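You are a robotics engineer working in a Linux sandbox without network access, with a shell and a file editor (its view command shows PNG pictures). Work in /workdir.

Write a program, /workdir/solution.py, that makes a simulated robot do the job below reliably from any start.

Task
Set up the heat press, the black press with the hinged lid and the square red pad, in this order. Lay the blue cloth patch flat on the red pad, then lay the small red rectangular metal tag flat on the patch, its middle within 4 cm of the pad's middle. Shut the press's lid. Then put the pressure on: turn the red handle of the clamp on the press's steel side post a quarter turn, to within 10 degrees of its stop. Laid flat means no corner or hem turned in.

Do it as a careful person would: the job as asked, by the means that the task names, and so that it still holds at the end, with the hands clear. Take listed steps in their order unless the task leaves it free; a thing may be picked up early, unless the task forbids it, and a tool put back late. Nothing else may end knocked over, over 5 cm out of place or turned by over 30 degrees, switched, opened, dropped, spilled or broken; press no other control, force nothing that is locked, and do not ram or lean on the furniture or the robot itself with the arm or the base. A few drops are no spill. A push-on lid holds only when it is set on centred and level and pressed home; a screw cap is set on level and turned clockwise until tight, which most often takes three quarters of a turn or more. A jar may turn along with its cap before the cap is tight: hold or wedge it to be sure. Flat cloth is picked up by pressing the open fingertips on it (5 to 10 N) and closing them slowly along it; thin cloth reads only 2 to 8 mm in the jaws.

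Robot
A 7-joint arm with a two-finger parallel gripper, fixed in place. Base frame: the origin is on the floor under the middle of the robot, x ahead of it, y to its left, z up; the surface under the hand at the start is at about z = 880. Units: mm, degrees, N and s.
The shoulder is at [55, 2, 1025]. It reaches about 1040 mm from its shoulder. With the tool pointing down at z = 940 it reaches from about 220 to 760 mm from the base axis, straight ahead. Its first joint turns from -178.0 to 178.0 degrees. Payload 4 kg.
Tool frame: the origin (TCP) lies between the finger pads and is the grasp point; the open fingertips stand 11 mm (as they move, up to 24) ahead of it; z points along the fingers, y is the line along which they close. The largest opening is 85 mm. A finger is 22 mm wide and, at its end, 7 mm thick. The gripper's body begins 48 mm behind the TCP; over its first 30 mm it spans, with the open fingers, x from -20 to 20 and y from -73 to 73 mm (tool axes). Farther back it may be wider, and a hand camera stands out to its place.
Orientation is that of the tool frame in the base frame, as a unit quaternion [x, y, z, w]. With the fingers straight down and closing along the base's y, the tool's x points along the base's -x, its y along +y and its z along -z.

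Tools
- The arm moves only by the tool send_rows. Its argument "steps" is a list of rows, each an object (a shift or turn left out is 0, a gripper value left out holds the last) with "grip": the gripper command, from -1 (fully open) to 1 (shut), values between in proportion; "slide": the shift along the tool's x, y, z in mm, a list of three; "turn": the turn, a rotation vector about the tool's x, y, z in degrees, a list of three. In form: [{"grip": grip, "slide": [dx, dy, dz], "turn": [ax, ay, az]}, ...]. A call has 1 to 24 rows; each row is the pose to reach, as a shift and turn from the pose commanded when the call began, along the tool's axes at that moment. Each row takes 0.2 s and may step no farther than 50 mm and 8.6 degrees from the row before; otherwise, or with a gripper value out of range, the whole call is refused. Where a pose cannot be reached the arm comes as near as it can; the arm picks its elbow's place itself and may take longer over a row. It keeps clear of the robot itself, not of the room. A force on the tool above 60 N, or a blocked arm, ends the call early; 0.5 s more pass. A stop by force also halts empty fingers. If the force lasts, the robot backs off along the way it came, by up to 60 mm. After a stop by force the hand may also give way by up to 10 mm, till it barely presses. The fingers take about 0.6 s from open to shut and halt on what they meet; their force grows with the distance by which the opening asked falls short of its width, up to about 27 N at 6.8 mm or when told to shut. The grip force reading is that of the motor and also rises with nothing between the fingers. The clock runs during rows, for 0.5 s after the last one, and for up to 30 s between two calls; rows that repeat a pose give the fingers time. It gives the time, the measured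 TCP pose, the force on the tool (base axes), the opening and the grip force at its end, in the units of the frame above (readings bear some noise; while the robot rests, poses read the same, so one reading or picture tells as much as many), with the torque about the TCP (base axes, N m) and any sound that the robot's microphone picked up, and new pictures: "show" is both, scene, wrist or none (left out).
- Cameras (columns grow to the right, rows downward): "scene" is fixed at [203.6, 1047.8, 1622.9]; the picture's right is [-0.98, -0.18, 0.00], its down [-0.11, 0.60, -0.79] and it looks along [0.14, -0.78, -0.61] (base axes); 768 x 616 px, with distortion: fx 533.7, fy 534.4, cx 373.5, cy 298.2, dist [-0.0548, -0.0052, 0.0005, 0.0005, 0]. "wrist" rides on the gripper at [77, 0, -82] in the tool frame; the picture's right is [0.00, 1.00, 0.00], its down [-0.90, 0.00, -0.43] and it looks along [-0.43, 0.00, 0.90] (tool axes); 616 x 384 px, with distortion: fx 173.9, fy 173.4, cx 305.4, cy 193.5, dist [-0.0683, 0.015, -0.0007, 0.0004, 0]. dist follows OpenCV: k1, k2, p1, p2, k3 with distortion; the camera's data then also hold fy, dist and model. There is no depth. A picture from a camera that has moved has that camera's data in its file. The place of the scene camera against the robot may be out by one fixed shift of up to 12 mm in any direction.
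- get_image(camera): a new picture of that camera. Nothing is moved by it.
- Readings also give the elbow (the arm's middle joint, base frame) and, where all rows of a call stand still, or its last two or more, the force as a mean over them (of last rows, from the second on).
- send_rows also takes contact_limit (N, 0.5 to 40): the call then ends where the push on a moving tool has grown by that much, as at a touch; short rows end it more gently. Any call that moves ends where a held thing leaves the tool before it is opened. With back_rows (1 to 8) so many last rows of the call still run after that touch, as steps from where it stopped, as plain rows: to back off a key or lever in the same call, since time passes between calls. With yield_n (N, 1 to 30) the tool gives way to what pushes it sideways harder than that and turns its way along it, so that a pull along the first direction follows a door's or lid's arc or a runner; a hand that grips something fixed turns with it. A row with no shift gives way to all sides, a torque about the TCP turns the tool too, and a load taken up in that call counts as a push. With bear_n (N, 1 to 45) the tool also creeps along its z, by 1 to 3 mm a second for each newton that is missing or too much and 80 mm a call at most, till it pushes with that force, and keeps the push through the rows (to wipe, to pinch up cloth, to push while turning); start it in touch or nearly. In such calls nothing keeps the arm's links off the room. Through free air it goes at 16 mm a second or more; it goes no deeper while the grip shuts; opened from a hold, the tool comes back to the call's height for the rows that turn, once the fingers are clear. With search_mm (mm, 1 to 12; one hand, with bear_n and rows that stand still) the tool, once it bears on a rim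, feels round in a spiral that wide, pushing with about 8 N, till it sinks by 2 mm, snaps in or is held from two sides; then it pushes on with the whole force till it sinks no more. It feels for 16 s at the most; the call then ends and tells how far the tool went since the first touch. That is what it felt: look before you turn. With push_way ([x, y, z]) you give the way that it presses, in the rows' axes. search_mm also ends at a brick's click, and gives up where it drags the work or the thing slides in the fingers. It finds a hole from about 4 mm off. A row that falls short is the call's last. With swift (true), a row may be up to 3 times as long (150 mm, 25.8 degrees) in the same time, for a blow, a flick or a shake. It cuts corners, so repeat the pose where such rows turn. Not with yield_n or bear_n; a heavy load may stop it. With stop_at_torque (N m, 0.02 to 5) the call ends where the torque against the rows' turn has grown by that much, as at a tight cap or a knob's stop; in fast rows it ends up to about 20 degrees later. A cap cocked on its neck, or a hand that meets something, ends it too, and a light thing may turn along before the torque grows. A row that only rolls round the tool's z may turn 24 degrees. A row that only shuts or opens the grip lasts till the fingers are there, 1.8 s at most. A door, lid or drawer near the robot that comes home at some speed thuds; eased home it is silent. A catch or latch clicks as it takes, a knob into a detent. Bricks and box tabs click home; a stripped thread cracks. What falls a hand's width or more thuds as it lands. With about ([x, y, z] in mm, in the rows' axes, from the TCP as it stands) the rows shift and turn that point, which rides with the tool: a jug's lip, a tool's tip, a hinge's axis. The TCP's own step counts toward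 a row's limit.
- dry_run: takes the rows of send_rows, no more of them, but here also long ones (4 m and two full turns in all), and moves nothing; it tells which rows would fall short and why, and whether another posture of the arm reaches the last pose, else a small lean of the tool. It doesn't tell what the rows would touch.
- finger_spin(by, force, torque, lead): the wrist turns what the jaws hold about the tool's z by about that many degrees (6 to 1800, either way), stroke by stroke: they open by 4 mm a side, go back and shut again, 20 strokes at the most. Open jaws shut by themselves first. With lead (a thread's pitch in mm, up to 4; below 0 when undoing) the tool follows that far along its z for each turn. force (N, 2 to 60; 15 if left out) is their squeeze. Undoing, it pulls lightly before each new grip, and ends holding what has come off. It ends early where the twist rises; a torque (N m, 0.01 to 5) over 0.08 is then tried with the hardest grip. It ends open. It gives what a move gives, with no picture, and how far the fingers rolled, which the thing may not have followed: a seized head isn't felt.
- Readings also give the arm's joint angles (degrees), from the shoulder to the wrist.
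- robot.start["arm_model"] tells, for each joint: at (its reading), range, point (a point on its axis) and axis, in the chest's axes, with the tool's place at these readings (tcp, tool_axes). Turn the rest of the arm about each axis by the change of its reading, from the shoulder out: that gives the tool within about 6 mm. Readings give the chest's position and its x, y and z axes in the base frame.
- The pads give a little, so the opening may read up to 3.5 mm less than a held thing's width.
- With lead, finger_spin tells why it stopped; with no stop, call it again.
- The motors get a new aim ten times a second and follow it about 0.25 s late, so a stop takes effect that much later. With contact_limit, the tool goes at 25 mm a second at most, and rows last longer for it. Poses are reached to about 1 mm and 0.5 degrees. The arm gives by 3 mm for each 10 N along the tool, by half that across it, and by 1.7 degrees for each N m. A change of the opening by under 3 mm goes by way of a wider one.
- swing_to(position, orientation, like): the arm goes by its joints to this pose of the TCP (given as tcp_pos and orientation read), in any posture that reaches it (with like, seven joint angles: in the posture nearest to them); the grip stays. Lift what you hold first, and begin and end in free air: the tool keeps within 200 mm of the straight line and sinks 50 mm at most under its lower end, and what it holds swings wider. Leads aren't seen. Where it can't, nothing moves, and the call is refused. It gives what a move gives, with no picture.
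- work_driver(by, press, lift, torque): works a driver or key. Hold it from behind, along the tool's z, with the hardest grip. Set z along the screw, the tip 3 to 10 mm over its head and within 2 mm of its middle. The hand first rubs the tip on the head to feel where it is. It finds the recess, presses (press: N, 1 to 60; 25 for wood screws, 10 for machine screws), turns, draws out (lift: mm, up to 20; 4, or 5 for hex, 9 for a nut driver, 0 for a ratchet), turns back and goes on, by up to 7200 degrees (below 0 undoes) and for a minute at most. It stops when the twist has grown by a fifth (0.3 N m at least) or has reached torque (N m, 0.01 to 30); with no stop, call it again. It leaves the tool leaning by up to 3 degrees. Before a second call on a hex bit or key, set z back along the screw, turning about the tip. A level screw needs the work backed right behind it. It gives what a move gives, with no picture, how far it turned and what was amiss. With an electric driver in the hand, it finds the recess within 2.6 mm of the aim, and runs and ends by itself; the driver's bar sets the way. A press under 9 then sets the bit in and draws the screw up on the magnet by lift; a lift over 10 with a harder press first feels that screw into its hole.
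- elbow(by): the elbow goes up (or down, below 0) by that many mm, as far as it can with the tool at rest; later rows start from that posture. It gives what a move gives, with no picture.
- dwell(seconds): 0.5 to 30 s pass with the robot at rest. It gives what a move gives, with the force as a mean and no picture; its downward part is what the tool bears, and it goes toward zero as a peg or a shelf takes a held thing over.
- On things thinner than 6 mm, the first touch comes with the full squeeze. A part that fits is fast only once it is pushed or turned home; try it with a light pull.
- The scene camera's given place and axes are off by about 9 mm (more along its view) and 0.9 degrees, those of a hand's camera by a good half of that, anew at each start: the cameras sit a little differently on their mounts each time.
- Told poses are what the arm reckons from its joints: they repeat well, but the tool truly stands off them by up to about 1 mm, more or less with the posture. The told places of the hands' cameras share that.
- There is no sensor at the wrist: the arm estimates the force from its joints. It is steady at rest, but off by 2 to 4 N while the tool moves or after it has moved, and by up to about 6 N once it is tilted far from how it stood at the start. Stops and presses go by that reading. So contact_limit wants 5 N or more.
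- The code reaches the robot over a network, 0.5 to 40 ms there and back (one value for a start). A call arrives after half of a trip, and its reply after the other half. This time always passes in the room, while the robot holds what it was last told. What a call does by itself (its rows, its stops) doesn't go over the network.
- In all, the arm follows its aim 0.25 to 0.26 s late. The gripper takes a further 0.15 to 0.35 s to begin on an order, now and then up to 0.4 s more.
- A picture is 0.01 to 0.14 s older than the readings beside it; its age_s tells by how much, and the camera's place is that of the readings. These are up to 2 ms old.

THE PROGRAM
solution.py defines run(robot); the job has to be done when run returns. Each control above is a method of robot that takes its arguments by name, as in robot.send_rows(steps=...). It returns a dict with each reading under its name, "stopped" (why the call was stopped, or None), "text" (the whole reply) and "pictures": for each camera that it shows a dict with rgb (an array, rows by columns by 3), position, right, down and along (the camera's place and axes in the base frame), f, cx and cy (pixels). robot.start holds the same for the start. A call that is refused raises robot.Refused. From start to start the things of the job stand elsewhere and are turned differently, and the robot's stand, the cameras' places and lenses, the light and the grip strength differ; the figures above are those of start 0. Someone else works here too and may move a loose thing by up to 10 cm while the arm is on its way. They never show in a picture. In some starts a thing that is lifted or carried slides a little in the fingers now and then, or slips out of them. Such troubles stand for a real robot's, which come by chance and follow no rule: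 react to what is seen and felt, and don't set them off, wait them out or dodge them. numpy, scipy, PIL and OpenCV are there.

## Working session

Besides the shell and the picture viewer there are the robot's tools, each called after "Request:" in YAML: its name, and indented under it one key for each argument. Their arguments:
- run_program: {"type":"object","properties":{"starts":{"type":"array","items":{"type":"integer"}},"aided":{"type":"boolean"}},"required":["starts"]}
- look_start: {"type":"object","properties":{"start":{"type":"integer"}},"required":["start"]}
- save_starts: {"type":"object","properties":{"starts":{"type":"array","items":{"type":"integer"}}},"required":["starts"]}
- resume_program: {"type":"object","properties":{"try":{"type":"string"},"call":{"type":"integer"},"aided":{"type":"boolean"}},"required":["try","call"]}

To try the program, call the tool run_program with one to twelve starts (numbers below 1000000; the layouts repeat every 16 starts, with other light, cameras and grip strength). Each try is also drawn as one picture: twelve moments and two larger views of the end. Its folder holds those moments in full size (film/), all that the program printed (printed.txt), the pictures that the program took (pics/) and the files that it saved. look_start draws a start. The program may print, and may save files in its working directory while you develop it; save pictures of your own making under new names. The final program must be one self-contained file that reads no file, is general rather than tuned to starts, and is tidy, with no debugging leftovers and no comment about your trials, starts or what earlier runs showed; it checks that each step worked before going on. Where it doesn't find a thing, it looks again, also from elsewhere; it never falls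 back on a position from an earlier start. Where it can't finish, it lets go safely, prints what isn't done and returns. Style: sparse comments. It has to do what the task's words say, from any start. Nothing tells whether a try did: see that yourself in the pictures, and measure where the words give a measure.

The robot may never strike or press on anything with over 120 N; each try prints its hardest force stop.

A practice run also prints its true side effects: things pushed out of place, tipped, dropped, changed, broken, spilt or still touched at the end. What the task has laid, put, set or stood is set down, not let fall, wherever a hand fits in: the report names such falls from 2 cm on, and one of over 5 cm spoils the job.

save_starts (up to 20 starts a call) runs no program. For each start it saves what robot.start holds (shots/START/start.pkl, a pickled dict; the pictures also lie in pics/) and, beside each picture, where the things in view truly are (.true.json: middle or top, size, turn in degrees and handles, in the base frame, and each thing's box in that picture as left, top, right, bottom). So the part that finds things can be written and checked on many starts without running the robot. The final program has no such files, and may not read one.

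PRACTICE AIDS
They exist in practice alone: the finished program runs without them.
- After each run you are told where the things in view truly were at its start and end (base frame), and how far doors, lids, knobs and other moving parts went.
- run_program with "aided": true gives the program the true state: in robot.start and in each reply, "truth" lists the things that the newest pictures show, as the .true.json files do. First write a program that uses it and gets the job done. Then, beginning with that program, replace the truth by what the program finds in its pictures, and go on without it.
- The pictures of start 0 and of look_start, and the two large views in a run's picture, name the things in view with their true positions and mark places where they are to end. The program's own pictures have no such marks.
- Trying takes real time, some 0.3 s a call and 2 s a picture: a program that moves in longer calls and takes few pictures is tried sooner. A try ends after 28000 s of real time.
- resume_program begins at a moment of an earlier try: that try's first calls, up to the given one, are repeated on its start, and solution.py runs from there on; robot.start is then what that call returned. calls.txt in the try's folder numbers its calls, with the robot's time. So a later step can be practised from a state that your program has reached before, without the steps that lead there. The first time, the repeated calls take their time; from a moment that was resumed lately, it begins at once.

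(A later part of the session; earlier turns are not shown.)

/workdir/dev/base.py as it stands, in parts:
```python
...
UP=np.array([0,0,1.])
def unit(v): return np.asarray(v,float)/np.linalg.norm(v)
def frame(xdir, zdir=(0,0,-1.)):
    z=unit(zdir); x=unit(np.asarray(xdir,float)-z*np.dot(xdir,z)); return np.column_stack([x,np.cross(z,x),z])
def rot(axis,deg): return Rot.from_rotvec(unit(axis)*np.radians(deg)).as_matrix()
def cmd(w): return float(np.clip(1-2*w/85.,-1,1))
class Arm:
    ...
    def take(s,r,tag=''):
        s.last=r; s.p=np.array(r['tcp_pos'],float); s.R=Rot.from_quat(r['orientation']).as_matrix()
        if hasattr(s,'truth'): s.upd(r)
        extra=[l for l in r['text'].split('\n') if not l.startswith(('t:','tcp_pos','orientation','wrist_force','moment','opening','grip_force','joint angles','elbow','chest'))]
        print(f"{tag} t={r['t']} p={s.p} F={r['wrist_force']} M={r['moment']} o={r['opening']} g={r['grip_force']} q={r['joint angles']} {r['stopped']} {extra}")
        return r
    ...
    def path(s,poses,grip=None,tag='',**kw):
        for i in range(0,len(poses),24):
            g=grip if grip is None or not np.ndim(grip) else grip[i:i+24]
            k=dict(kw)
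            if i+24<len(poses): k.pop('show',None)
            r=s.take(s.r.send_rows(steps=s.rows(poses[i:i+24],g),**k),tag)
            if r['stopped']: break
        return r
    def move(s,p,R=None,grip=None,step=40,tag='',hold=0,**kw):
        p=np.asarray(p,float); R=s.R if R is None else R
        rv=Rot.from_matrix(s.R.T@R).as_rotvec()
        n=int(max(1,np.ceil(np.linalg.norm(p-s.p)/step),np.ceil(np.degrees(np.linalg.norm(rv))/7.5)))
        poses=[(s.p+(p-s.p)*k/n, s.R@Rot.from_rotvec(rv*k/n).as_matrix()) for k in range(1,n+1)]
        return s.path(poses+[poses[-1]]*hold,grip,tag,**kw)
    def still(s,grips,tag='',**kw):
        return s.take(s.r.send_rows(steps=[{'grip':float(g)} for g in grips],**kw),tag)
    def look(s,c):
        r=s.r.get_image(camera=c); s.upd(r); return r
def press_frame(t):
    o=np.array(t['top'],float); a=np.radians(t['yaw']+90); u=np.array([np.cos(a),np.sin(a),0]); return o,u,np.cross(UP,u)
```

```bash
cd /workdir; cat > dev/kin.py <<'E'
class Kin:
    def __init__(s,start):
        m=start['arm_model']; A=np.array(start['chest axes'],float).T; o=np.array(start['chest position'],float)
        s.at=np.array(m['at'],float); s.lim=np.array(m['range'],float)
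        s.pt=np.array(m['point'],float)@A.T+o; s.ax=np.array([unit(a) for a in m['axis']])@A.T
        s.tcp=A@np.array(m['tcp'],float)+o; s.R=Rot.from_matrix(A@np.array(m['tool_axes'],float).T).as_matrix()
    def fk(s,q):
        R=np.eye(3); t=np.zeros(3); pts=[]; axs=[]
        Ms=Rot.from_rotvec(s.ax*np.radians(np.asarray(q)-s.at)[:,None]).as_matrix()
        for p,a,M in zip(s.pt,s.ax,Ms):
            pts.append(R@p+t); axs.append(R@a)
            t=t+R@(p-M@p); R=R@M
        return R@s.tcp+t,R@s.R,np.array(pts),np.array(axs)
    def ik(s,p,R,seed=None):
        best=None
        w=p-R[:,2]*310-s.pt[1]; az=np.degrees(np.arctan2(w[1],w[0]))
        seeds=[seed] if seed is not None else [[az,20,0,80,0,70,j] for j in(-100,0,100)]
        for q in seeds:
            q=np.array(q,float)
            for _ in range(60):
                pp,RR,pts,axs=s.fk(q)
                e=np.r_[(p-pp)/300,Rot.from_matrix(R@RR.T).as_rotvec()]
                J=np.vstack([np.cross(axs,pp-pts).T/300,axs.T]); J[:,2]=0
                dq=np.degrees(J.T@np.linalg.solve(J@J.T+1e-4*np.eye(6),e))
                q+=dq*min(1,20/(np.abs(dq).max()+1e-9))
                if np.abs(e).max()<5e-4: break
            else: continue
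            q=(q+180)%360-180
            m=min((q-s.lim[:,0]).min(),(s.lim[:,1]-q).min())
            if best is None or m>best[1]: best=(q,m)
        return best
E
cat dev/base.py dev/kin.py > dev/lib.py; python3 - <<'E'
import sys,pickle,json; sys.path.insert(0,'dev')
from lib import *
for i in (0,5,11,13,8):
    s=pickle.load(open(f'shots/{i}/start.pkl','rb')); k=Kin(s)
    T={t['name']:t for t in json.load(open(f'shots/{i}/pics/000_scene.true.json'))['things']}
    o,u,v=press_frame(T['heat press pad']); c=np.array(T['blue cloth patch']['centre']); g=np.array(T['red aluminium tag']['centre'])
    print('==',i)
    def sh(n,p,R): print(n,k.ik(p,R))
    R=frame(v)
    sh('look',o-u*120-v*60+UP*230,R); sh('cloth',c+UP*20,R); sh('cloth up',c+UP*220,R); sh('tag',g+UP*22,R); sh('tagup',g+UP*200,R)
    sh('pad',o+UP*24-u*15,frame(v,rot(v,-6)@-UP))
    H=o+u*143+UP*23
    for ph,l in((70,45),(50,45),(30,40),(15,30),(0,20),(0,0)):
        p=H+288*(-u*np.cos(np.radians(ph+.9))+UP*np.sin(np.radians(ph+.9)))
        sh(f'lid{ph},{l}',p,frame(v,rot(v,-l)@-UP))
    P=o-u*55-v*116+UP*63
    for an in (0,45,90): sh(f'clamp{an}',P+rot(UP,-an)@(-v*72),rot(UP,-an)@R)
    q0=np.array(s['joint angles']); q1=k.ik(o-u*120-v*60+UP*230,R)[0]
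    for t in np.linspace(0,1,6):
        p,RR,pts,_=k.fk(q0+(q1-q0)*t); print('  ',p,RR[:,2]*100,pts[3])
E
```

```text
== 0
look (array([28.9,  5.2,  0. , 76.1, -0. , 98.7, 61.1]), np.float64(18.2859231367363))
cloth (array([61.5, 27.8,  0. , 98.1,  0. , 54.1, 28.5]), np.float64(46.88900497309362))
cloth up (array([61.5, 19. ,  0. , 72.9,  0. , 88.1, 28.5]), np.float64(28.87745801475421))
tag None
tagup None
pad (array([31.2, 21.9,  0. , 92.9,  3.6, 60.2, 57.2]), np.float64(52.11627275071311))
lid70,45 (array([41.8,  4. ,  0. , 82. , 32.5, 61.5, 40.8]), np.float64(55.48472172073849))
lid50,45 (array([53.7, -3.9,  0. , 98.8, 40.4, 61.4, 24. ]), np.float64(46.150989245950996))
lid30,40 (array([ 61.8,  -5.8,   0. , 111.2,  40.7,  60.3,  11.9]), np.float64(33.80681813397166))
lid15,30 (array([ 59.1,  -3. ,   0. , 116. ,  31.6,  54.9,  15.2]), np.float64(28.983932674743016))
lid0,20 (array([ 52.6,   3.7,   0. , 120. ,  22.2,  46.1,  23.4]), np.float64(24.994966047505727))
lid0,0 (array([ 39.2,  11.7,   0. , 106.4,  -0. ,  61.9,  50.8]), np.float64(38.5750544617045))
clamp0 (array([  6.2,  10.9,   0. , 100.3,  -0. ,  68.8,  83.8]), np.float64(44.67525893842128))
clamp45 (array([ 10.9,   4.7,   0. , 107.7,  -0. ,  67.6,  34.1]), np.float64(37.330460077571615))
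clamp90 (array([ 20.7,   3.9,   0. , 108.6,  -0. ,  67.5, -20.7]), np.float64(36.4149231795252))
   [ 373.8    5.9 1129.5] [   0.2   -0.2 -100. ] [ 130.2  199.4 1388.9]
   [ 347.2   44.3 1183.8] [ 11.1   0.9 -99.4] [  34.   163.4 1411.9]
   [ 331.4   61.3 1214.8] [ 15.1   7.3 -98.6] [ -11.5   92.2 1429.2]
   [ 336.6   77.  1221.4] [ 11.5  12.2 -98.6] [  -1.1   24.9 1440.5]
   [ 354.1  111.  1207.5] [  4.2  10.3 -99.4] [  46.3   -5.7 1445.4]
   [ 365.  170. 1182.] [   0.   -0. -100.] [  96.2   13.9 1443.9]
== 5
look (array([ 3.5, -0.7,  0. , 82.3, -0. , 98.4, 86.5]), np.float64(18.594394048746153))
cloth (array([ 48.8,  14.1,   0. , 120.4,  -0. ,  45.5,  41.2]), np.float64(24.630091021069347))
cloth up (array([48.8,  1.9,  0. , 94. , -0. , 84. , 41.2]), np.float64(32.995356808578606))
tag (array([ 59.8,  21.5,   0. , 108.8,  -0. ,  49.6,  30.2]), np.float64(36.1506708317342))
tagup (array([59.8, 11.4,  0. , 87.2, -0. , 81.4, 30.2]), np.float64(35.56365509034265))
pad (array([ 11.8,  15. ,   0. , 103. ,   1.5,  56.1,  77.5]), np.float64(41.96969844968186))
lid70,45 (array([17.1, -6.3,  0. , 92.1, 15.4, 51.5, 68. ]), np.float64(52.8994702163767))
lid50,45 (array([ 25.1, -17.8,   0. , 109.2,  23.5,  48.8,  55.7]), np.float64(35.76415256955181))
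lid30,40 (array([ 32.7, -22.9,   0. , 122.5,  27.6,  48.7,  44.8]), np.float64(22.511621038534315))
lid15,30 (array([ 29.9, -19.4,   0. , 127.9,  20. ,  46.7,  49.5]), np.float64(17.106151706113735))
lid0,20 (array([ 24.3, -10. ,   0. , 132.5,  12.7,  39.9,  57.3]), np.float64(12.500328574242303))
lid0,0 (array([ 15.7,   2.5,   0. , 117.3,  -0. ,  60.2,  74.3]), np.float64(27.74766343046747))
clamp0 (array([-16.5,  12.6,   0. ,  98.1,  -0. ,  69.3, 106.5]), np.float64(46.87458369901145))
clamp45 (array([-15.5,   5.4,   0. , 106.8,  -0. ,  67.7,  60.5]), np.float64(38.166298376057625))
clamp90 (array([ -7.1,   1.4,   0. , 111.2,  -0. ,  67.4,   7.1]), np.float64(33.75049487985251))
   [ 479.7 -133.4 1129.9] [   0.2    0.  -100. ] [ 189.6  -11.8 1424.9]
   [ 463.1  -96.8 1142.1] [   0.1    2.  -100. ] [ 163.4   -8.3 1432.5]
   [ 443.   -62.7 1153.8] [  -0.1    3.  -100. ] [ 136.7   -5.8 1438.4]
   [ 419.6  -31.6 1164.5] [  -0.3    3.  -100. ] [ 109.6   -4.6 1442.6]
   [ 393.4   -3.9 1174. ] [  -0.3    2.  -100. ] [  82.3   -4.6 1444.9]
   [ 365.   20. 1182.] [   0.    0. -100.] [  54.9   -5.8 1445.5]
== 11
look (array([ 28.3,  21.7,   0. ,  54.3,   0. , 104. ,  61.7]), np.float64(13.04838661202416))
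cloth (array([54.8, 39. ,  0. , 77.4, -0. , 63.7, 35.2]), np.float64(53.34268369966492))
cloth up (array([54.8, 33.8,  0. , 49.2, -0. , 97. , 35.2]), np.float64(20.038179685427565))
tag (array([51.2, 55.6,  0. , 43.6, -0. , 80.8, 38.8]), np.float64(36.196732953208766))
tagup None
pad (array([30.2, 36.4,  0. , 68.3,  3.2, 70.2, 58.8]), np.float64(46.84918588002989))
lid70,45 (array([38.1, 19.6,  0. , 62.2, 29.2, 63.3, 46.9]), np.float64(53.73573760205406))
lid50,45 (array([46.1, 10.1,  0. , 83.8, 37.2, 57.5, 31.5]), np.float64(59.51717331451363))
lid30,40 (array([51.4,  7.4,  0. , 97.7, 38.3, 54.1, 21.3]), np.float64(47.266454478490004))
lid15,30 (array([ 49.6,  10.2,   0. , 101.6,  29.1,  51.5,  25.4]), np.float64(43.41380477986888))
lid0,20 (array([ 45.4,  16.6,   0. , 103.5,  19.4,  47.2,  33. ]), np.float64(41.48924415501784))
lid0,0 (array([36.2, 25.3,  0. , 86.3,  0. , 68.3, 53.8]), np.float64(48.68170778867366))
clamp0 (array([10.9, 24.7,  0. , 80.6,  0. , 74.8, 79.1]), np.float64(42.24668469375894))
clamp45 (array([14.9, 18.8,  0. , 89.5,  0. , 71.7, 30.1]), np.float64(45.28663208769888))
clamp90 (array([ 22.2,  18.3,   0. ,  90.1,   0. ,  71.5, -22.2]), np.float64(45.497371112448434))
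   [ 374.1   -6.2 1129.4] [   0.2    0.1 -100. ] [ 142.3  200.1 1385.9]
   [ 359.3   26.7 1208.5] [ 15.2   3.5 -98.8] [  42.1  146.1 1419.2]
   [ 362.6   35.2 1252.1] [ 19.8  13.5 -97.1] [  15.1   57.6 1439.4]
   [ 398.1   53.7 1255.9] [ 13.9  19.9 -97. ] [  60.8   -7.5 1445.6]
   [ 444.6  113.8 1227.2] [  3.9  15.7 -98.7] [ 141.3   -6.  1437.7]
   [ 465.  220. 1182.] [   0.    0. -100.] [ 199.6   69.2 1415.7]
== 13
look (array([-34.7,  16.8,   0. ,  61.5,   0. , 101.7,  79.7]), np.float64(15.269348939466113))
cloth (array([-2.6, 27.7,  0. , 98.3,  0. , 54. , 47.6]), np.float64(46.749637251455624))
cloth up (array([-2.6, 18.8,  0. , 73. ,  0. , 88.1, 47.6]), np.float64(28.895790518148544))
tag (array([ 5.9, 64.6,  0. , 24. ,  0. , 91.4, 39.1]), np.float64(21.955695501465158))
tagup None
pad (array([-29.6,  30.9,   0. ,  78. ,   1.8,  65.3,  73.9]), np.float64(51.68815876035302))
lid70,45 (array([-24.8,  11.5,   0. ,  73.2,  17.7,  53.4,  64.7]), np.float64(63.56496086983347))
lid50,45 (array([-19.4,   0.4,   0. ,  94.7,  25.3,  45.7,  53. ]), np.float64(50.31648112023788))
lid30,40 (array([-15.3,  -3.7,   0. , 109.2,  28.5,  42. ,  44.4]), np.float64(35.752004539439895))
lid15,30 (array([-16.7,  -0.1,   0. , 113.2,  20.8,  41.8,  49.2]), np.float64(31.78981698359968))
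lid0,20 (array([-19.9,   8. ,   0. , 115. ,  13.2,  39.6,  56. ]), np.float64(30.03672916036038))
lid0,0 (array([-26. ,  18.8,   0. ,  96.4,   0. ,  64.8,  71. ]), np.float64(48.63577737816047))
clamp0 (array([-51. ,  26.1,   0. ,  78.3,   0. ,  75.6,  96. ]), np.float64(41.379896389849705))
clamp45 (array([-49. ,  19.2,   0. ,  88.9,   0. ,  71.9,  49. ]), np.float64(45.08952359490587))
clamp90 (array([-42.2,  16.4,   0. ,  92.9,   0. ,  70.7,  -2.8]), np.float64(46.286997915245536))
   [ 372.8   18.7 1129.6] [   0.1   -0.1 -100. ] [ 260.8 -242.2 1304.6]
   [ 329.5  -42.8 1215.4] [ 15.4   0.3 -98.8] [  91.  -241.3 1368.3]
   [ 305.5  -50.1 1265.8] [ 21.9 -10.5 -97. ] [  -6.3 -145.  1414.2]
   [ 335.1  -55.9 1273.1] [ 15.6 -19.6 -96.8] [   5.   -39.4 1440. ]
   [ 391.4 -116.8 1240.4] [  3.8 -16.6 -98.5] [  87.7   -6.8 1444.6]
   [ 413.7 -243.6 1182. ] [   0.   -0. -100.] [ 156.9  -73.8 1427.6]
== 8
look (array([ 25.4,  11.5,   0. ,  68.5,   0. , 100. ,  64.6]), np.float64(17.003742560900776))
cloth (array([56.2, 30.7,  0. , 92.8, -0. , 56.4, 33.8]), np.float64(52.16822617249056))
cloth up (array([56.2, 22.7,  0. , 67.3,  0. , 90. , 33.8]), np.float64(27.04327168393081))
tag (array([72.1, 68.9,  0. , 14.4,  0. , 96.7, 17.9]), np.float64(12.43456403109542))
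tagup None
pad (array([28.1, 27.3,  0. , 84.1,  3.2, 63.3, 60.6]), np.float64(53.65760730164379))
lid70,45 (array([36.9,  9.4,  0. , 75.7, 29.4, 59.7, 46.2]), np.float64(57.27038561072794))
lid50,45 (array([46.4,  0.5,  0. , 94.6, 37.7, 56.8, 30.4]), np.float64(50.429084435749076))
lid30,40 (array([ 53. ,  -2.1,   0. , 107.7,  39. ,  54.6,  19.4]), np.float64(37.25746711582099))
lid15,30 (array([ 50.8,   1. ,   0. , 112.1,  29.9,  50.9,  23.4]), np.float64(32.881424999919034))
lid0,20 (array([ 45.5,   7.9,   0. , 115.1,  20.3,  44.6,  31.5]), np.float64(29.928236846231925))
lid0,0 (array([34.7, 16.6,  0. , 99.6, -0. , 63.8, 55.3]), np.float64(45.421634076437726))
clamp0 (array([ 5.5, 17.3,  0. , 91.7, -0. , 71.1, 84.5]), np.float64(45.931511310518204))
clamp45 (array([ 9.5, 11.1,  0. , 99.9, -0. , 68.9, 35.5]), np.float64(45.05579582893125))
clamp90 (array([ 17.9,  10.1,   0. , 101.3,  -0. ,  68.6, -17.9]), np.float64(43.69950234118619))
   [ 373.9   -3.5 1129.4] [   0.1    0.1 -100. ] [ 140.2  200.2 1386.2]
   [ 352.5   30.9 1192.8] [ 12.7   1.7 -99.2] [  41.8  159.4 1413.8]
   [ 344.7   42.9 1228.5] [ 17.2   9.3 -98.1] [   1.    82.7 1433.1]
   [ 362.5   56.9 1234.1] [ 13.   14.8 -98. ] [  22.4   15.  1443.6]
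   [ 394.1   96.9 1214.8] [  4.7  12.3 -99.1] [  82.1   -6.7 1444.9]
   [ 415.  170. 1182.] [   0.    0. -100.] [ 138.5   31.1 1437. ]
```

```bash
cd /workdir; cat >> dev/base.py <<'E'
def swing(a,k,p,R,tag='swing'):
    q=k.ik(np.asarray(p,float),R)[0]
    return a.take(a.r.swing_to(position=list(map(float,p)),orientation=Rot.from_matrix(R).as_quat().tolist(),like=q.tolist()),tag)
def cl(a):
    t=a.truth['blue cloth patch']; print('   CLOTH',t['centre'],t['own_corners'],t['top_z'],t['lies_open'])
E
cat > dev/e1.py <<'E'
def run(robot):
    a=Arm(robot); k=Kin(robot.start)
    o,u,v=press_frame(a.truth['heat press pad'])
    c=np.array(a.truth['blue cloth patch']['centre'])
    R=frame(v)
    swing(a,k,o-u*120-v*60+UP*230,R); a.look('wrist'); a.look('scene')
    a.move(c+UP*120,R,grip=cmd(40),show='wrist',tag='over')
    a.move(c+UP*32,R,tag='near',hold=2)
    a.move(c+UP*10,R,step=3,contact_limit=6,tag='touch',show='wrist')
    a.still([cmd(40)]*4,bear_n=7,tag='bear')
    a.still(list(np.linspace(cmd(40),1,12))+[1,1],bear_n=7,tag='pinch',show='both'); cl(a)
    a.move(a.p+UP*160,R,step=20,tag='lift',show='both'); cl(a)
    R2=frame(v,rot(v,-6)@-UP)
    a.move(o-u*10+UP*90,R2,step=25,tag='carry',show='both'); cl(a)
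    a.move(o-u*10+UP*45,R2,step=8,tag='lower',show='both'); cl(a)
    a.move(o-u*10+UP*15,R2,step=3,contact_limit=5,tag='touch',show='both'); cl(a)
    a.still(list(np.linspace(1,cmd(40),10)),tag='open',show='both'); cl(a)
    a.move(a.p-a.R[:,2]*80,step=15,tag='off',show='both'); cl(a)
E
cat dev/base.py dev/kin.py dev/e1.py > solution.py
```

```text
(no output)
```

Request:
run_program:
  starts: [14]
  aided: true

```text
start 14: the program ran to its end; ended at 36 s after 14 calls; force stops 0; side effects: none; picture: runs/003_start14/film.png
truly, at the start (base frame, mm): blue cloth patch middle [324.0, 447.0, 883.0], its own corners [[274.0, 501.0, 883.0], [274.0, 402.0, 886.0], [372.0, 394.0, 884.0], [372.0, 493.0, 885.0]], 100% lying open; heat press pad top [535.0, 280.0, 952.0], turned -90.0 degrees; red aluminium tag middle [522.0, 470.0, 881.0], turned -106.0 degrees; heat press lid middle [630.0, 280.0, 1102.0], turned to 70.0 degrees (shut 0.0, open 70.0); heat press clamp lever middle [476.0, 119.0, 1014.0], turned to 0.0 degrees (shut 0.0, open 90.0); heat press clamp sleeve middle [480.0, 164.0, 1024.0], slid to -0.0 (shut 0.0, open 10.0); scrap granulator lid middle [574.0, -110.0, 1106.0], turned to -0.0 degrees (shut 0.0, open 100.0); red failed print middle [340.0, -75.0, 893.0], turned -88.0 degrees; swarf brush middle [450.0, 80.0, 897.0], turned -90.0 degrees; yellow failed print middle [340.0, -125.0, 893.0], turned -87.0 degrees; failed prints tray middle [340.0, -150.0, 889.0], turned -90.0 degrees; heat press power switch middle [417.0, 195.0, 915.0], turned to -0.0 degrees (shut 0.0, open 24.0); green failed print middle [340.0, -175.0, 893.0], turned -91.0 degrees; scrap granulator flake box middle [571.0, -110.0, 915.0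], slid to 0.0 (shut 0.0, open 100.0); white failed print middle [340.0, -225.0, 893.0], turned -96.0 degrees; heat press heat dial middle [412.0, 260.0, 917.0], turned to 0.0 degrees (shut 0.0, open 240.0)
truly, at the end (base frame, mm): blue cloth patch middle [522.0, 279.0, 959.0], its own corners [[480.0, 336.0, 955.0], [474.0, 237.0, 959.0], [543.0, 226.0, 955.0], [549.0, 323.0, 955.0]], 86% lying open; heat press pad top [535.0, 280.0, 952.0], turned -90.0 degrees; red aluminium tag middle [522.0, 470.0, 881.0], turned -106.0 degrees; heat press lid middle [630.0, 280.0, 1102.0], turned to 70.0 degrees (shut 0.0, open 70.0); heat press clamp lever middle [476.0, 119.0, 1014.0], turned to 0.0 degrees (shut 0.0, open 90.0); heat press clamp sleeve middle [480.0, 164.0, 1024.0], slid to -0.0 (shut 0.0, open 10.0); heat press middle [560.0, 277.0, 967.0], turned -90.0 degrees; heat press heat dial middle [412.0, 260.0, 917.0], turned to 0.0 degrees (shut 0.0, open 240.0); heat press power switch middle [417.0, 195.0, 915.0], turned to -0.0 degrees (shut 0.0, open 24.0); white cloth patch middle [324.0, 317.0, 883.0], its own corners [[274.0, 371.0, 884.0], [274.0, 272.0, 883.0], [372.0, 264.0, 883.0], [373.0, 363.0, 883.0]], 100% lying open; swarf brush middle [450.0, 80.0, 897.0], turned -90.0 degrees; badge press lever middle [536.0, 610.0, 1146.0], turned to -0.0 degrees (shut 0.0, open 80.0); badge press ram middle [540.0, 650.0, 1036.0], slid to -0.0 (shut 0.0, open 43.0); thirteen millimetre spanner middle [803.0, 300.0, 1319.0], turned -90.0 degrees; fourteen millimetre spanner middle [803.0, 200.0, 1313.0], turned -90.0 degrees; scrap granulator lid middle [574.0, -110.0, 1106.0], turned to -0.0 degrees (shut 0.0, open 100.0)
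truly, parts that move: heat press lid turns from 0 (shut) to 70 (open) degrees: 70 at the start, 70 to 70 on the way, 70 at the end; heat press clamp lever turns from 0 (shut) to 90 (open) degrees: 0 at the start, 0 to 0 on the way, 0 at the end; heat press clamp sleeve slides from 0 (shut) to 10 (open) mm: -0 at the start, -0 to -0 on the way, -0 at the end; scrap granulator lid turns from 0 (shut) to 100 (open) degrees: -0 at the start, -0 to -0 on the way, -0 at the end; heat press power switch turns from 0 (shut) to 24 (open) degrees: -0 at the start, -0 to -0 on the way, -0 at the end; scrap granulator flake box slides from 0 (shut) to 100 (open) mm: 0 at the start, 0 to 0 on the way, 0 at the end; heat press heat dial turns from 0 (shut) to 240 (open) degrees: 0 at the start, 0 to 0 on the way, 0 at the end; badge press lever turns from 0 (shut) to 80 (open) degrees: -0 at the start, -0 to -0 on the way, -0 at the end
0.0]"]
   CLOTH [325.0, 448.0, 886.0] [[288.0, 500.0, 883.0], [288.0, 405.0, 886.0], [362.0, 400.0, 883.0], [361.0, 490.0, 884.0]] 903.0 0.72
lift t=24.8 p=[ 323.5  448.4 1064.9] F=[1.3, -0.5, 0.1] M=[0.02, 0.33, -0.13] o=4.4 g=22.8 q=[54.9, 30.1, -8.7, 62.9, 4.5, 87.7, 27.5] None ["joints allow a turn about the tool's z of: [220.0, -170.0]"]
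   CLOTH [323.0, 448.0, 1030.0] [[316.0, 503.0, 1009.0], [297.0, 410.0, 1009.0], [325.0, 394.0, 1011.0], [346.0, 487.0, 1008.0]] 1056.0 0.3
carry t=27.5 p=[ 525.3  279.1 1041. ] F=[-0.8, -0.4, 0.8] M=[0.03, -0.04, -0.11] o=4.4 g=23.4 q=[29.5, 29.2, -5.6, 69.0, 6.3, 77.0, 54.5] None ["joints allow a turn about the tool's z of: [270.0, -150.0]"]
   CLOTH [528.0, 279.0, 1006.0] [[520.0, 334.0, 985.0], [504.0, 241.0, 982.0], [531.0, 226.0, 987.0], [551.0, 319.0, 986.0]] 1032.0 0.31
lower t=29.2 p=[524.7 280.2 996.5] F=[-0.6, 0.1, 0.0] M=[-0.03, 0.03, 0.04] o=4.4 g=23.3 q=[30.6, 30.4, -3.9, 75.1, 5.8, 69.6, 54.3] None ["joints allow a turn about the tool's z of: [270.0, -150.0]"]
   CLOTH [526.0, 279.0, 970.0] [[510.0, 334.0, 955.0], [504.0, 240.0, 955.0], [529.0, 227.0, 955.0], [547.0, 322.0, 954.0]] 992.0 0.4
touch t=31.4 p=[524.7 280.  982.1] F=[0.8, -0.5, 3.3] M=[0.07, 0.26, -0.07] o=4.4 g=22.6 q=[30.2, 31.2, -4.1, 76.5, 5.6, 67.7, 54.3] stopped in row 8: the force on the tool changed by as much as was asked; the commanded pose now lies on the row's line, as far along as the tool got ["joints allow a turn about the tool's z of: [270.0, -150.0]", "stopped in row 8: the force on the tool changed by as much as was asked; the commanded pose now lies on the row's line, as far along as the tool got"]
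   CLOTH [525.0, 280.0, 961.0] [[507.0, 334.0, 956.0], [495.0, 242.0, 956.0], [528.0, 226.0, 955.0], [543.0, 322.0, 955.0]] 981.0 0.46
open t=34.3 p=[524.2 279.7 981.8] F=[0.7, -0.4, 1.5] M=[0.13, 0.1, -0.12] o=40.4 g=0.1 q=[30.2, 31.2, -4.1, 76.6, 5.6, 67.7, 54.3] None ['mean force: [0.6, -0.33, 2.38]', "joints allow a turn about the tool's z of: [270.0, -150.0]"]
   CLOTH [523.0, 279.0, 958.0] [[480.0, 336.0, 955.0], [474.0, 237.0, 959.0], [543.0, 226.0, 955.0], [548.0, 323.0, 955.0]] 973.0 0.85
off t=36.0 p=[ 516.1  280.3 1061.4] F=[1.7, -1.8, -0.8] M=[0.29, 0.27, 0.02] o=40.4 g=0.1 q=[30.5, 28.0, -4.7, 67.1, 5.4, 80.3, 54.7] None ["joints allow a turn about the tool's z of: [270.0, -140.0]"]
   CLOTH [522.0, 279.0, 959.0] [[480.0, 336.0, 955.0], [474.0, 237.0, 959.0], [543.0, 226.0, 955.0], [549.0, 323.0, 955.0]] 973.0 0.86
```

```bash
cd /workdir; ls runs/003_start14 runs/003_start14/pics | tr '\n' ' '; head -12 runs/003_start14/printed.txt | cut -c1-260; cat > dev/mont.py <<'E'
import sys
from PIL import Image
# mont.py out cols scale [crop l,t,r,b|-] files...
out,cols,sc,crop=sys.argv[1],int(sys.argv[2]),float(sys.argv[3]),sys.argv[4]
ims=[Image.open(f).convert('RGB') for f in sys.argv[5:]]
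if crop!='-': ims=[i.crop(tuple(map(int,crop.split(',')))) for i in ims]
ims=[i.resize((int(i.width*sc),int(i.height*sc)),Image.LANCZOS) for i in ims]
w=max(i.width for i in ims);h=max(i.height for i in ims)
m=Image.new('RGB',(cols*w,h*((len(ims)+cols-1)//cols)))
for k,i in enumerate(ims): m.paste(i,((k%cols)*w,(k//cols)*h))
m.save(out)
E
python3 dev/mont.py pics/a.png 3 0.8 - runs/003_start14/pics/*wrist.png; python3 dev/mont.py pics/b.png 4 1.1 180,250,520,600 $(ls runs/003_start14/pics/*scene.png | tail -8)
```

```text
runs/003_start14: calls.txt film film.png pics printed.txt solution.py  runs/003_start14/pics: 000_scene.json 000_scene.png 000_wrist.json 000_wrist.png 003_wrist.json 003_wrist.png 004_scene.json 004_scene.png 005_wrist.json 005_wrist.png 008_wrist.json 008_wrist.png 010_scene.json 010_scene.png 010_wrist.json 010_wrist.png 011_scene.json 011_scene.png 011_wrist.json 011_wrist.png 012_scene.json 012_scene.png 012_wrist.json 012_wrist.png 013_scene.json 013_scene.png 013_wrist.json 013_wrist.png 014_scene.json 014_scene.png 014_wrist.json 014_wrist.png 015_scene.json 015_scene.png 015_wrist.json 015_wrist.png 016_scene.json 016_scene.png 016_wrist.json 016_wrist.png start t=0.0 p=[ 373.9    1.5 1129. ] F=[0.0, 0.0, 0.0] M=[0.0, 0.0, 0.0] o=85.2 g=0.0 q=[-112.3, -28.4, -70.9, 89.9, -27.0, 99.0, -140.8] None []
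swing t=10.7 p=[ 414.7  220.  1181.5] F=[1.1, -1.5, 1.4] M=[0.26, 0.08, 0.02] o=85.2 g=0.0 q=[29.6, 15.1, -2.8, 63.9, 0.6, 101.0, 57.9] None []
over t=13.6 p=[ 326.   446.5 1003.9] F=[0.7, -0.6, -0.4] M=[0.11, 0.03, -0.09] o=40.4 g=0.0 q=[55.1, 30.9, -7.0, 72.8, 3.8, 76.5, 27.7] None ["joints allow a turn about the tool's z of: [250.0, -180.0]"]
near t=15.9 p=[323.  447.4 915. ] F=[-0.1, -1.5, 0.7] M=[0.28, -0.05, 0.01] o=40.4 g=0.2 q=[55.2, 35.3, -7.3, 82.4, 4.9, 62.7, 26.8] None ['mean force: [0.49, -1.09, -0.34]', "joints allow a turn about the tool's z of: [250.0, -190.0]"]
touch t=17.6 p=[323.5 447.8 906.4] F=[0.3, -0.7, 3.7] M=[0.08, 0.19, 0.06] o=40.4 g=0.7 q=[55.1, 36.0, -7.3, 82.9, 5.1, 61.5, 26.8] stopped in row 6: the force on the tool changed by as much as was asked; the commanded pose now lies on the row's line, as far a
bear t=18.9 p=[323.6 447.9 905.9] F=[0.0, -0.3, 6.5] M=[-0.1, 0.06, -0.02] o=40.8 g=0.8 q=[55.1, 36.0, -7.4, 83.1, 5.1, 61.4, 26.8] None ['mean force: [0.21, -0.71, 5.77]', "joints allow a turn about the tool's z of: [250.0, -190.0]"]
pinch t=22.6 p=[324.2 448.  907.5] F=[1.4, -2.0, 6.9] M=[0.34, 0.32, -0.09] o=4.8 g=23.4 q=[54.6, 35.5, -7.6, 83.5, 4.8, 60.7, 27.0] None ['mean force: [0.65, -1.54, 7.27]', "joints allow a turn about the tool's z of: [250.0, -190.0]"]
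   CLOTH [325.0, 448.0, 886.0] [[288.0, 500.0, 883.0], [288.0, 405.0, 886.0], [362.0, 400.0, 883.0], [361.0, 490.0, 884.0]] 903.0 0.72
lift t=24.8 p=[ 323.5  448.4 1064.9] F=[1.3, -0.5, 0.1] M=[0.02, 0.33, -0.13] o=4.4 g=22.8 q=[54.9, 30.1, -8.7, 62.9, 4.5, 87.7, 27.5] None ["joints allow a turn about the tool's z of: [220.0, -170.0]"]
   CLOTH [323.0, 448.0, 1030.0] [[316.0, 503.0, 1009.0], [297.0, 410.0, 1009.0], [325.0, 394.0, 1011.0], [346.0, 487.0, 1008.0]] 1056.0 0.3
carry t=27.5 p=[ 525.3  279.1 1041. ] F=[-0.8, -0.4, 0.8] M=[0.03, -0.04, -0.11] o=4.4 g=23.4 q=[29.5, 29.2, -5.6, 69.0, 6.3, 77.0, 54.5] None ["joints allow a turn about the tool's z of: [270.0, -150.0]"]
   CLOTH [528.0, 279.0, 1006.0] [[520.0, 334.0, 985.0], [504.0, 241.0, 982.0], [531.0, 226.0, 987.0], [551.0, 319.0, 986.0]] 1032.0 0.31
```

View /workdir/pics/a.png

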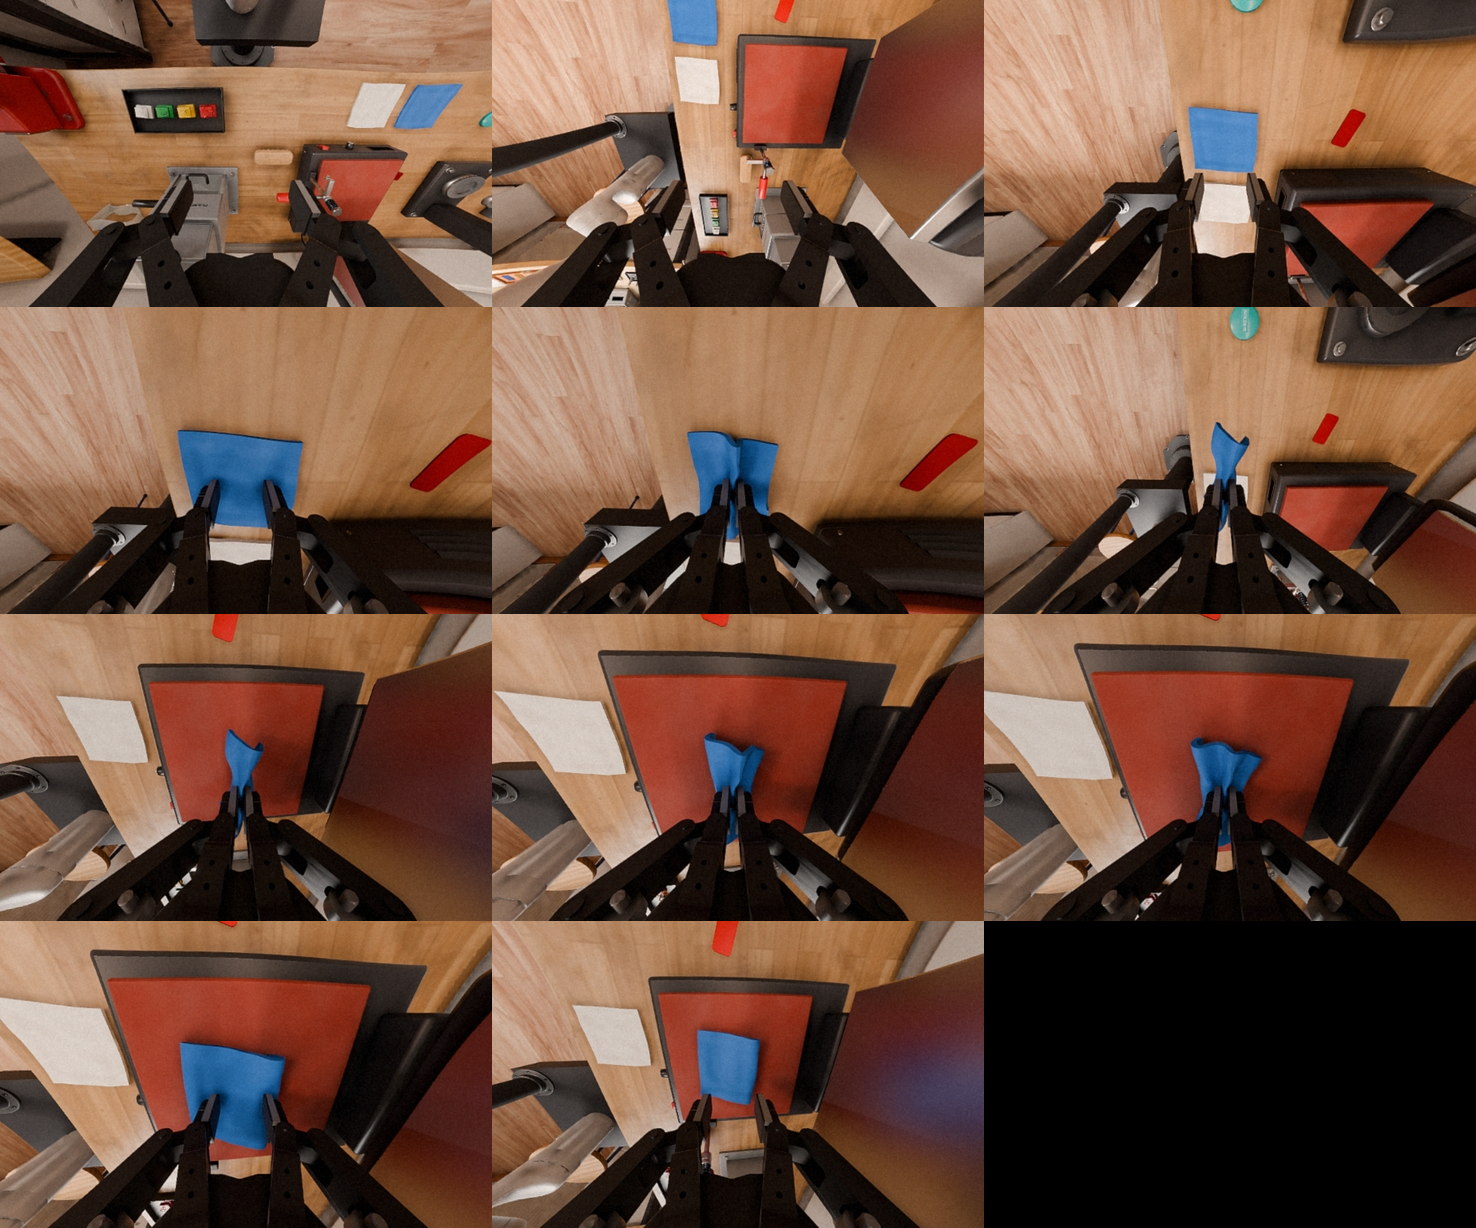

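View /workdir/pics/b.png

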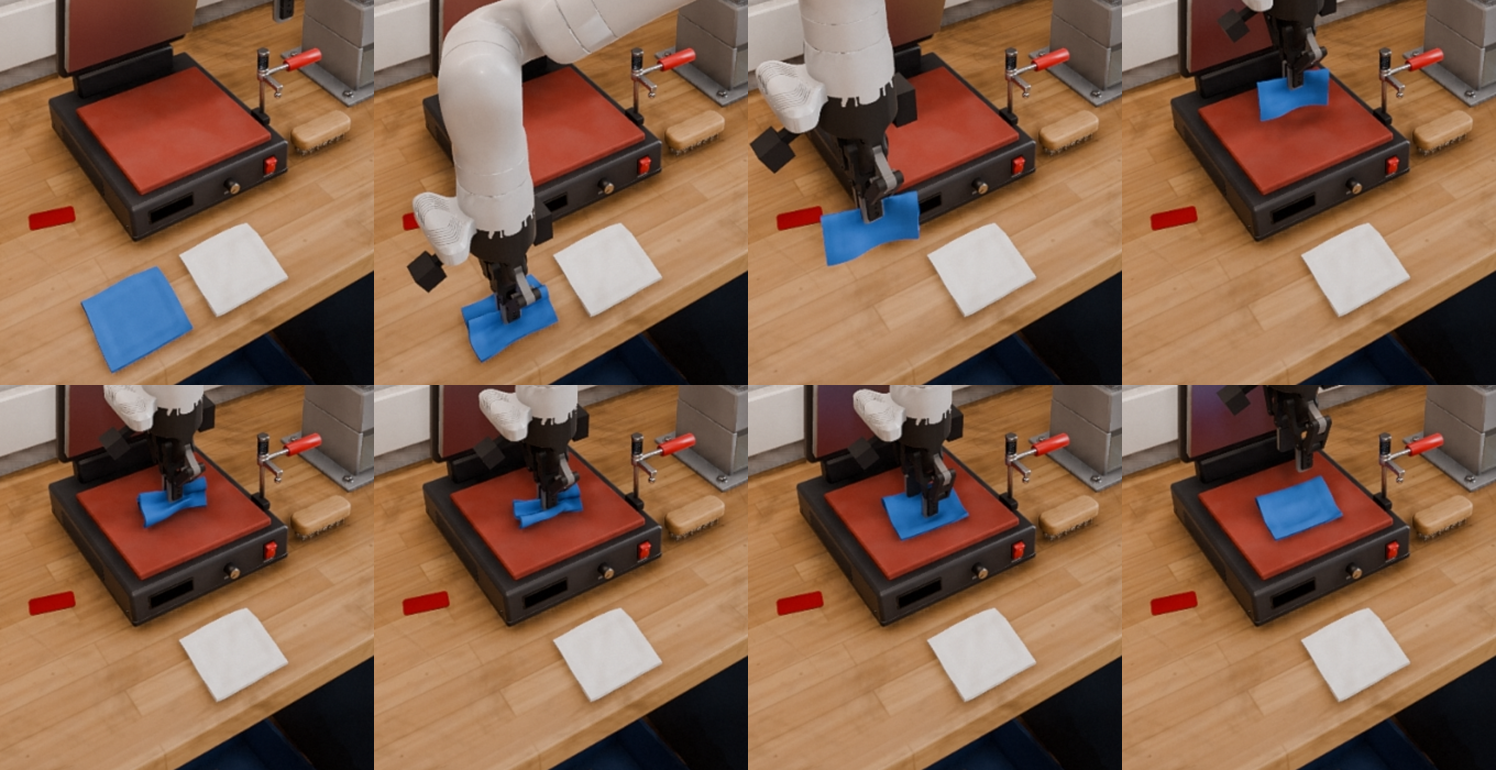

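```bash
cd /workdir; sed -i "s/extra=\[l for l in r\['text'\].split('\\\\n') if not l.startswith((/extra=[l[:150] for l in r['text'].split('\\\\n') if not l.startswith(('joints allow','stopped in','mean force',/; s/{r\['stopped'\]}/{str(r['stopped'])[:60]}/" dev/base.py; grep -n "extra" dev/base.py | cut -c1-200
cat > dev/e1.py <<'E'
def run(robot):
    a=Arm(robot); k=Kin(robot.start)
    o,u,v=press_frame(a.truth['heat press pad'])
    c=np.array(a.truth['blue cloth patch']['centre'])
    R=frame(v)
    swing(a,k,o-u*120-v*60+UP*230,R)
    W=34; g=c-u*(49-W/2-6)
    a.move(g+UP*120,R,grip=cmd(W),tag='over')
    a.move(g+UP*32,R,tag='near',hold=2)
    a.move(g+UP*10,R,step=3,contact_limit=6,tag='touch',show='wrist')
    a.still([cmd(W)]*3+list(np.linspace(cmd(W),1,12))+[1,1],bear_n=7,tag='pinch',show='both'); cl(a)
    a.move(a.p+UP*190,R,step=20,tag='lift',show='both'); cl(a)
    L=lambda l: frame(v,rot(v,-l)@-UP)
    def at(du,h,l): return o+u*du+UP*h-L(l)[:,2]*24,L(l)
    a.move(*at(-60,100,30),step=25,tag='carry'); cl(a)
    a.move(*at(5,75,30),step=25,tag='carry',show='both'); cl(a)
    a.move(*at(0,50,25),step=5,tag='lay',show='both'); cl(a)
    a.move(*at(-15,25,15),step=5,tag='lay',show='both'); cl(a)
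    a.move(*at(-35,12,3),step=5,tag='lay',show='both'); cl(a)
    a.move(*at(-35,-5,3),step=3,contact_limit=5,tag='touch',show='both'); cl(a)
    a.still(list(np.linspace(1,cmd(W),10)),tag='open',show='both'); cl(a)
    a.move(a.p-a.R[:,2]*80,step=15,tag='off',show='both'); cl(a)
E
cat dev/base.py dev/kin.py dev/e1.py > solution.py
```

```text
17:        extra=[l[:150] for l in r['text'].split('\n') if not l.startswith(('joints allow','stopped in','mean force','t:','tcp_pos','orientation','wrist_force','moment','opening','grip_force','joint
18:        print(f"{tag} t={r['t']} p={s.p} F={r['wrist_force']} M={r['moment']} o={r['opening']} g={r['grip_force']} q={r['joint angles']} {str(r['stopped'])[:60]} {extra}")
```

Request:
run_program:
  starts: [14]
  aided: true

```text
start 14: the program ran to its end; ended at 40 s after 14 calls; force stops 0; side effects: none; picture: runs/004_start14/film.png
truly, at the start (base frame, mm): blue cloth patch middle [324.0, 447.0, 883.0], its own corners [[274.0, 501.0, 883.0], [274.0, 402.0, 886.0], [372.0, 394.0, 884.0], [372.0, 493.0, 885.0]], 100% lying open; heat press pad top [535.0, 280.0, 952.0], turned -90.0 degrees; red aluminium tag middle [522.0, 470.0, 881.0], turned -106.0 degrees; heat press lid middle [630.0, 280.0, 1102.0], turned to 70.0 degrees (shut 0.0, open 70.0); heat press clamp lever middle [476.0, 119.0, 1014.0], turned to 0.0 degrees (shut 0.0, open 90.0); heat press clamp sleeve middle [480.0, 164.0, 1024.0], slid to -0.0 (shut 0.0, open 10.0); scrap granulator lid middle [574.0, -110.0, 1106.0], turned to -0.0 degrees (shut 0.0, open 100.0); red failed print middle [340.0, -75.0, 893.0], turned -88.0 degrees; swarf brush middle [450.0, 80.0, 897.0], turned -90.0 degrees; yellow failed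 print middle [340.0, -125.0, 893.0], turned -87.0 degrees; failed prints tray middle [340.0, -150.0, 889.0], turned -90.0 degrees; heat press power switch middle [417.0, 195.0, 915.0], turned to -0.0 degrees (shut 0.0, open 24.0); green failed print middle [340.0, -175.0, 893.0], turned -91.0 degrees; scrap granulator flake box middle [571.0, -110.0, 915.0], slid to 0.0 (shut 0.0, open 100.0); white failed print middle [340.0, -225.0, 893.0], turned -96.0 degrees; heat press heat dial middle [412.0, 260.0, 917.0], turned to 0.0 degrees (shut 0.0, open 240.0)
truly, at the end (base frame, mm): blue cloth patch middle [520.0, 278.0, 959.0], its own corners [[491.0, 338.0, 956.0], [465.0, 254.0, 956.0], [550.0, 215.0, 955.0], [575.0, 311.0, 957.0]], 89% lying open; heat press pad top [535.0, 280.0, 952.0], turned -90.0 degrees; red aluminium tag middle [522.0, 470.0, 881.0], turned -106.0 degrees; heat press lid middle [630.0, 280.0, 1102.0], turned to 70.0 degrees (shut 0.0, open 70.0); heat press clamp lever middle [476.0, 119.0, 1014.0], turned to 0.0 degrees (shut 0.0, open 90.0); heat press clamp sleeve middle [480.0, 164.0, 1024.0], slid to -0.0 (shut 0.0, open 10.0); heat press middle [560.0, 277.0, 967.0], turned -90.0 degrees; heat press heat dial middle [412.0, 260.0, 917.0], turned to 0.0 degrees (shut 0.0, open 240.0); heat press power switch middle [417.0, 195.0, 915.0], turned to -0.0 degrees (shut 0.0, open 24.0); white cloth patch middle [324.0, 317.0, 883.0], its own corners [[274.0, 371.0, 884.0], [274.0, 272.0, 883.0], [372.0, 264.0, 883.0], [373.0, 363.0, 883.0]], 100% lying open; swarf brush middle [450.0, 80.0, 897.0], turned -90.0 degrees; badge press lever middle [536.0, 610.0, 1146.0], turned to -0.0 degrees (shut 0.0, open 80.0); badge press ram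 middle [540.0, 650.0, 1036.0], slid to -0.0 (shut 0.0, open 43.0); thirteen millimetre spanner middle [803.0, 300.0, 1319.0], turned -90.0 degrees; fourteen millimetre spanner middle [803.0, 200.0, 1313.0], turned -90.0 degrees; scrap granulator lid middle [574.0, -110.0, 1106.0], turned to -0.0 degrees (shut 0.0, open 100.0)
truly, parts that move: heat press lid turns from 0 (shut) to 70 (open) degrees: 70 at the start, 70 to 70 on the way, 70 at the end; heat press clamp lever turns from 0 (shut) to 90 (open) degrees: 0 at the start, 0 to 0 on the way, 0 at the end; heat press clamp sleeve slides from 0 (shut) to 10 (open) mm: -0 at the start, -0 to -0 on the way, -0 at the end; scrap granulator lid turns from 0 (shut) to 100 (open) degrees: -0 at the start, -0 to -0 on the way, -0 at the end; heat press power switch turns from 0 (shut) to 24 (open) degrees: -0 at the start, -0 to -0 on the way, -0 at the end; scrap granulator flake box slides from 0 (shut) to 100 (open) mm: 0 at the start, 0 to 0 on the way, 0 at the end; heat press heat dial turns from 0 (shut) to 240 (open) degrees: 0 at the start, 0 to 0 on the way, 0 at the end; badge press lever turns from 0 (shut) to 80 (open) degrees: -0 at the start, -0 to -0 on the way, -0 at the end
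25, 0.18, 0.15] o=4.4 g=32.9 q=[57.0, 28.4, -9.4, 60.6, 4.6, 91.9, 24.9] None []
   CLOTH [299.0, 447.0, 1052.0] [[283.0, 500.0, 1064.0], [272.0, 415.0, 1066.0], [289.0, 393.0, 1017.0], [309.0, 488.0, 1007.0]] 1086.0 0.24
carry t=27.8 p=[ 462.   278.6 1073.2] F=[-2.2, -1.4, 0.5] M=[0.14, 0.15, 0.01] o=4.4 g=32.7 q=[46.5, 10.3, -1.8, 97.6, 27.3, 54.6, 29.1] None []
   CLOTH [479.0, 277.0, 1036.0] [[458.0, 327.0, 1037.0], [453.0, 244.0, 1036.0], [483.0, 228.0, 1000.0], [492.0, 313.0, 992.0]] 1064.0 0.39
carry t=29.1 p=[ 528.8  280.3 1046.6] F=[-2.6, -1.2, -0.4] M=[0.1, -0.18, 0.0] o=4.4 g=33.0 q=[41.4, 17.6, -0.4, 93.2, 26.5, 49.0, 34.1] None []
   CLOTH [547.0, 278.0, 1010.0] [[524.0, 329.0, 1010.0], [519.0, 248.0, 1009.0], [555.0, 229.0, 974.0], [564.0, 314.0, 967.0]] 1037.0 0.44
lay t=30.6 p=[ 525.   279.7 1024.3] F=[-1.5, -2.0, 1.1] M=[0.3, 0.05, 0.03] o=4.4 g=33.0 q=[40.0, 19.9, 0.2, 91.8, 20.7, 50.3, 39.3] None []
   CLOTH [542.0, 278.0, 988.0] [[518.0, 329.0, 988.0], [513.0, 246.0, 988.0], [544.0, 229.0, 955.0], [573.0, 318.0, 955.0]] 1014.0 0.48
lay t=32.3 p=[ 513.3  280.4 1000.4] F=[0.5, -1.4, 0.9] M=[0.29, -0.04, 0.0] o=4.4 g=32.3 q=[34.8, 24.3, -3.0, 86.1, 12.2, 58.2, 47.3] None []
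   CLOTH [531.0, 278.0, 968.0] [[502.0, 330.0, 966.0], [495.0, 247.0, 966.0], [560.0, 219.0, 956.0], [575.0, 318.0, 956.0]] 990.0 0.68
lay t=33.7 p=[499.3 280.2 988.1] F=[0.9, -2.1, 0.6] M=[0.3, 0.09, 0.04] o=4.4 g=32.5 q=[29.6, 29.6, -5.8, 77.9, 4.4, 70.0, 54.1] None []
   CLOTH [515.0, 278.0, 961.0] [[483.0, 330.0, 956.0], [475.0, 247.0, 956.0], [546.0, 219.0, 956.0], [563.0, 317.0, 957.0]] 979.0 0.74
touch t=35.1 p=[498.8 280.1 983. ] F=[0.8, -1.5, 2.4] M=[0.11, -0.05, 0.01] o=4.4 g=33.0 q=[29.9, 30.0, -5.7, 78.2, 4.8, 69.6, 53.8] stopped in row 4: the force on the tool changed by as much a []
   CLOTH [515.0, 278.0, 959.0] [[479.0, 326.0, 955.0], [469.0, 257.0, 958.0], [548.0, 219.0, 955.0], [563.0, 317.0, 957.0]] 973.0 0.78
open t=38.0 p=[498.3 279.7 981.8] F=[0.5, -1.1, 0.0] M=[0.39, 0.11, 0.03] o=33.5 g=0.0 q=[29.9, 29.9, -5.7, 78.6, 4.9, 69.2, 53.7] None []
   CLOTH [520.0, 278.0, 959.0] [[492.0, 338.0, 956.0], [464.0, 255.0, 956.0], [550.0, 215.0, 955.0], [574.0, 311.0, 957.0]] 972.0 0.89
off t=39.8 p=[ 494.5  280.  1062.2] F=[0.7, -0.9, 0.4] M=[0.15, 0.25, -0.06] o=33.5 g=0.1 q=[30.0, 27.1, -6.3, 68.3, 4.6, 82.3, 54.1] None []
   CLOTH [520.0, 278.0, 959.0] [[491.0, 338.0, 956.0], [465.0, 254.0, 956.0], [550.0, 215.0, 955.0], [575.0, 311.0, 957.0]] 972.0 0.89
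```

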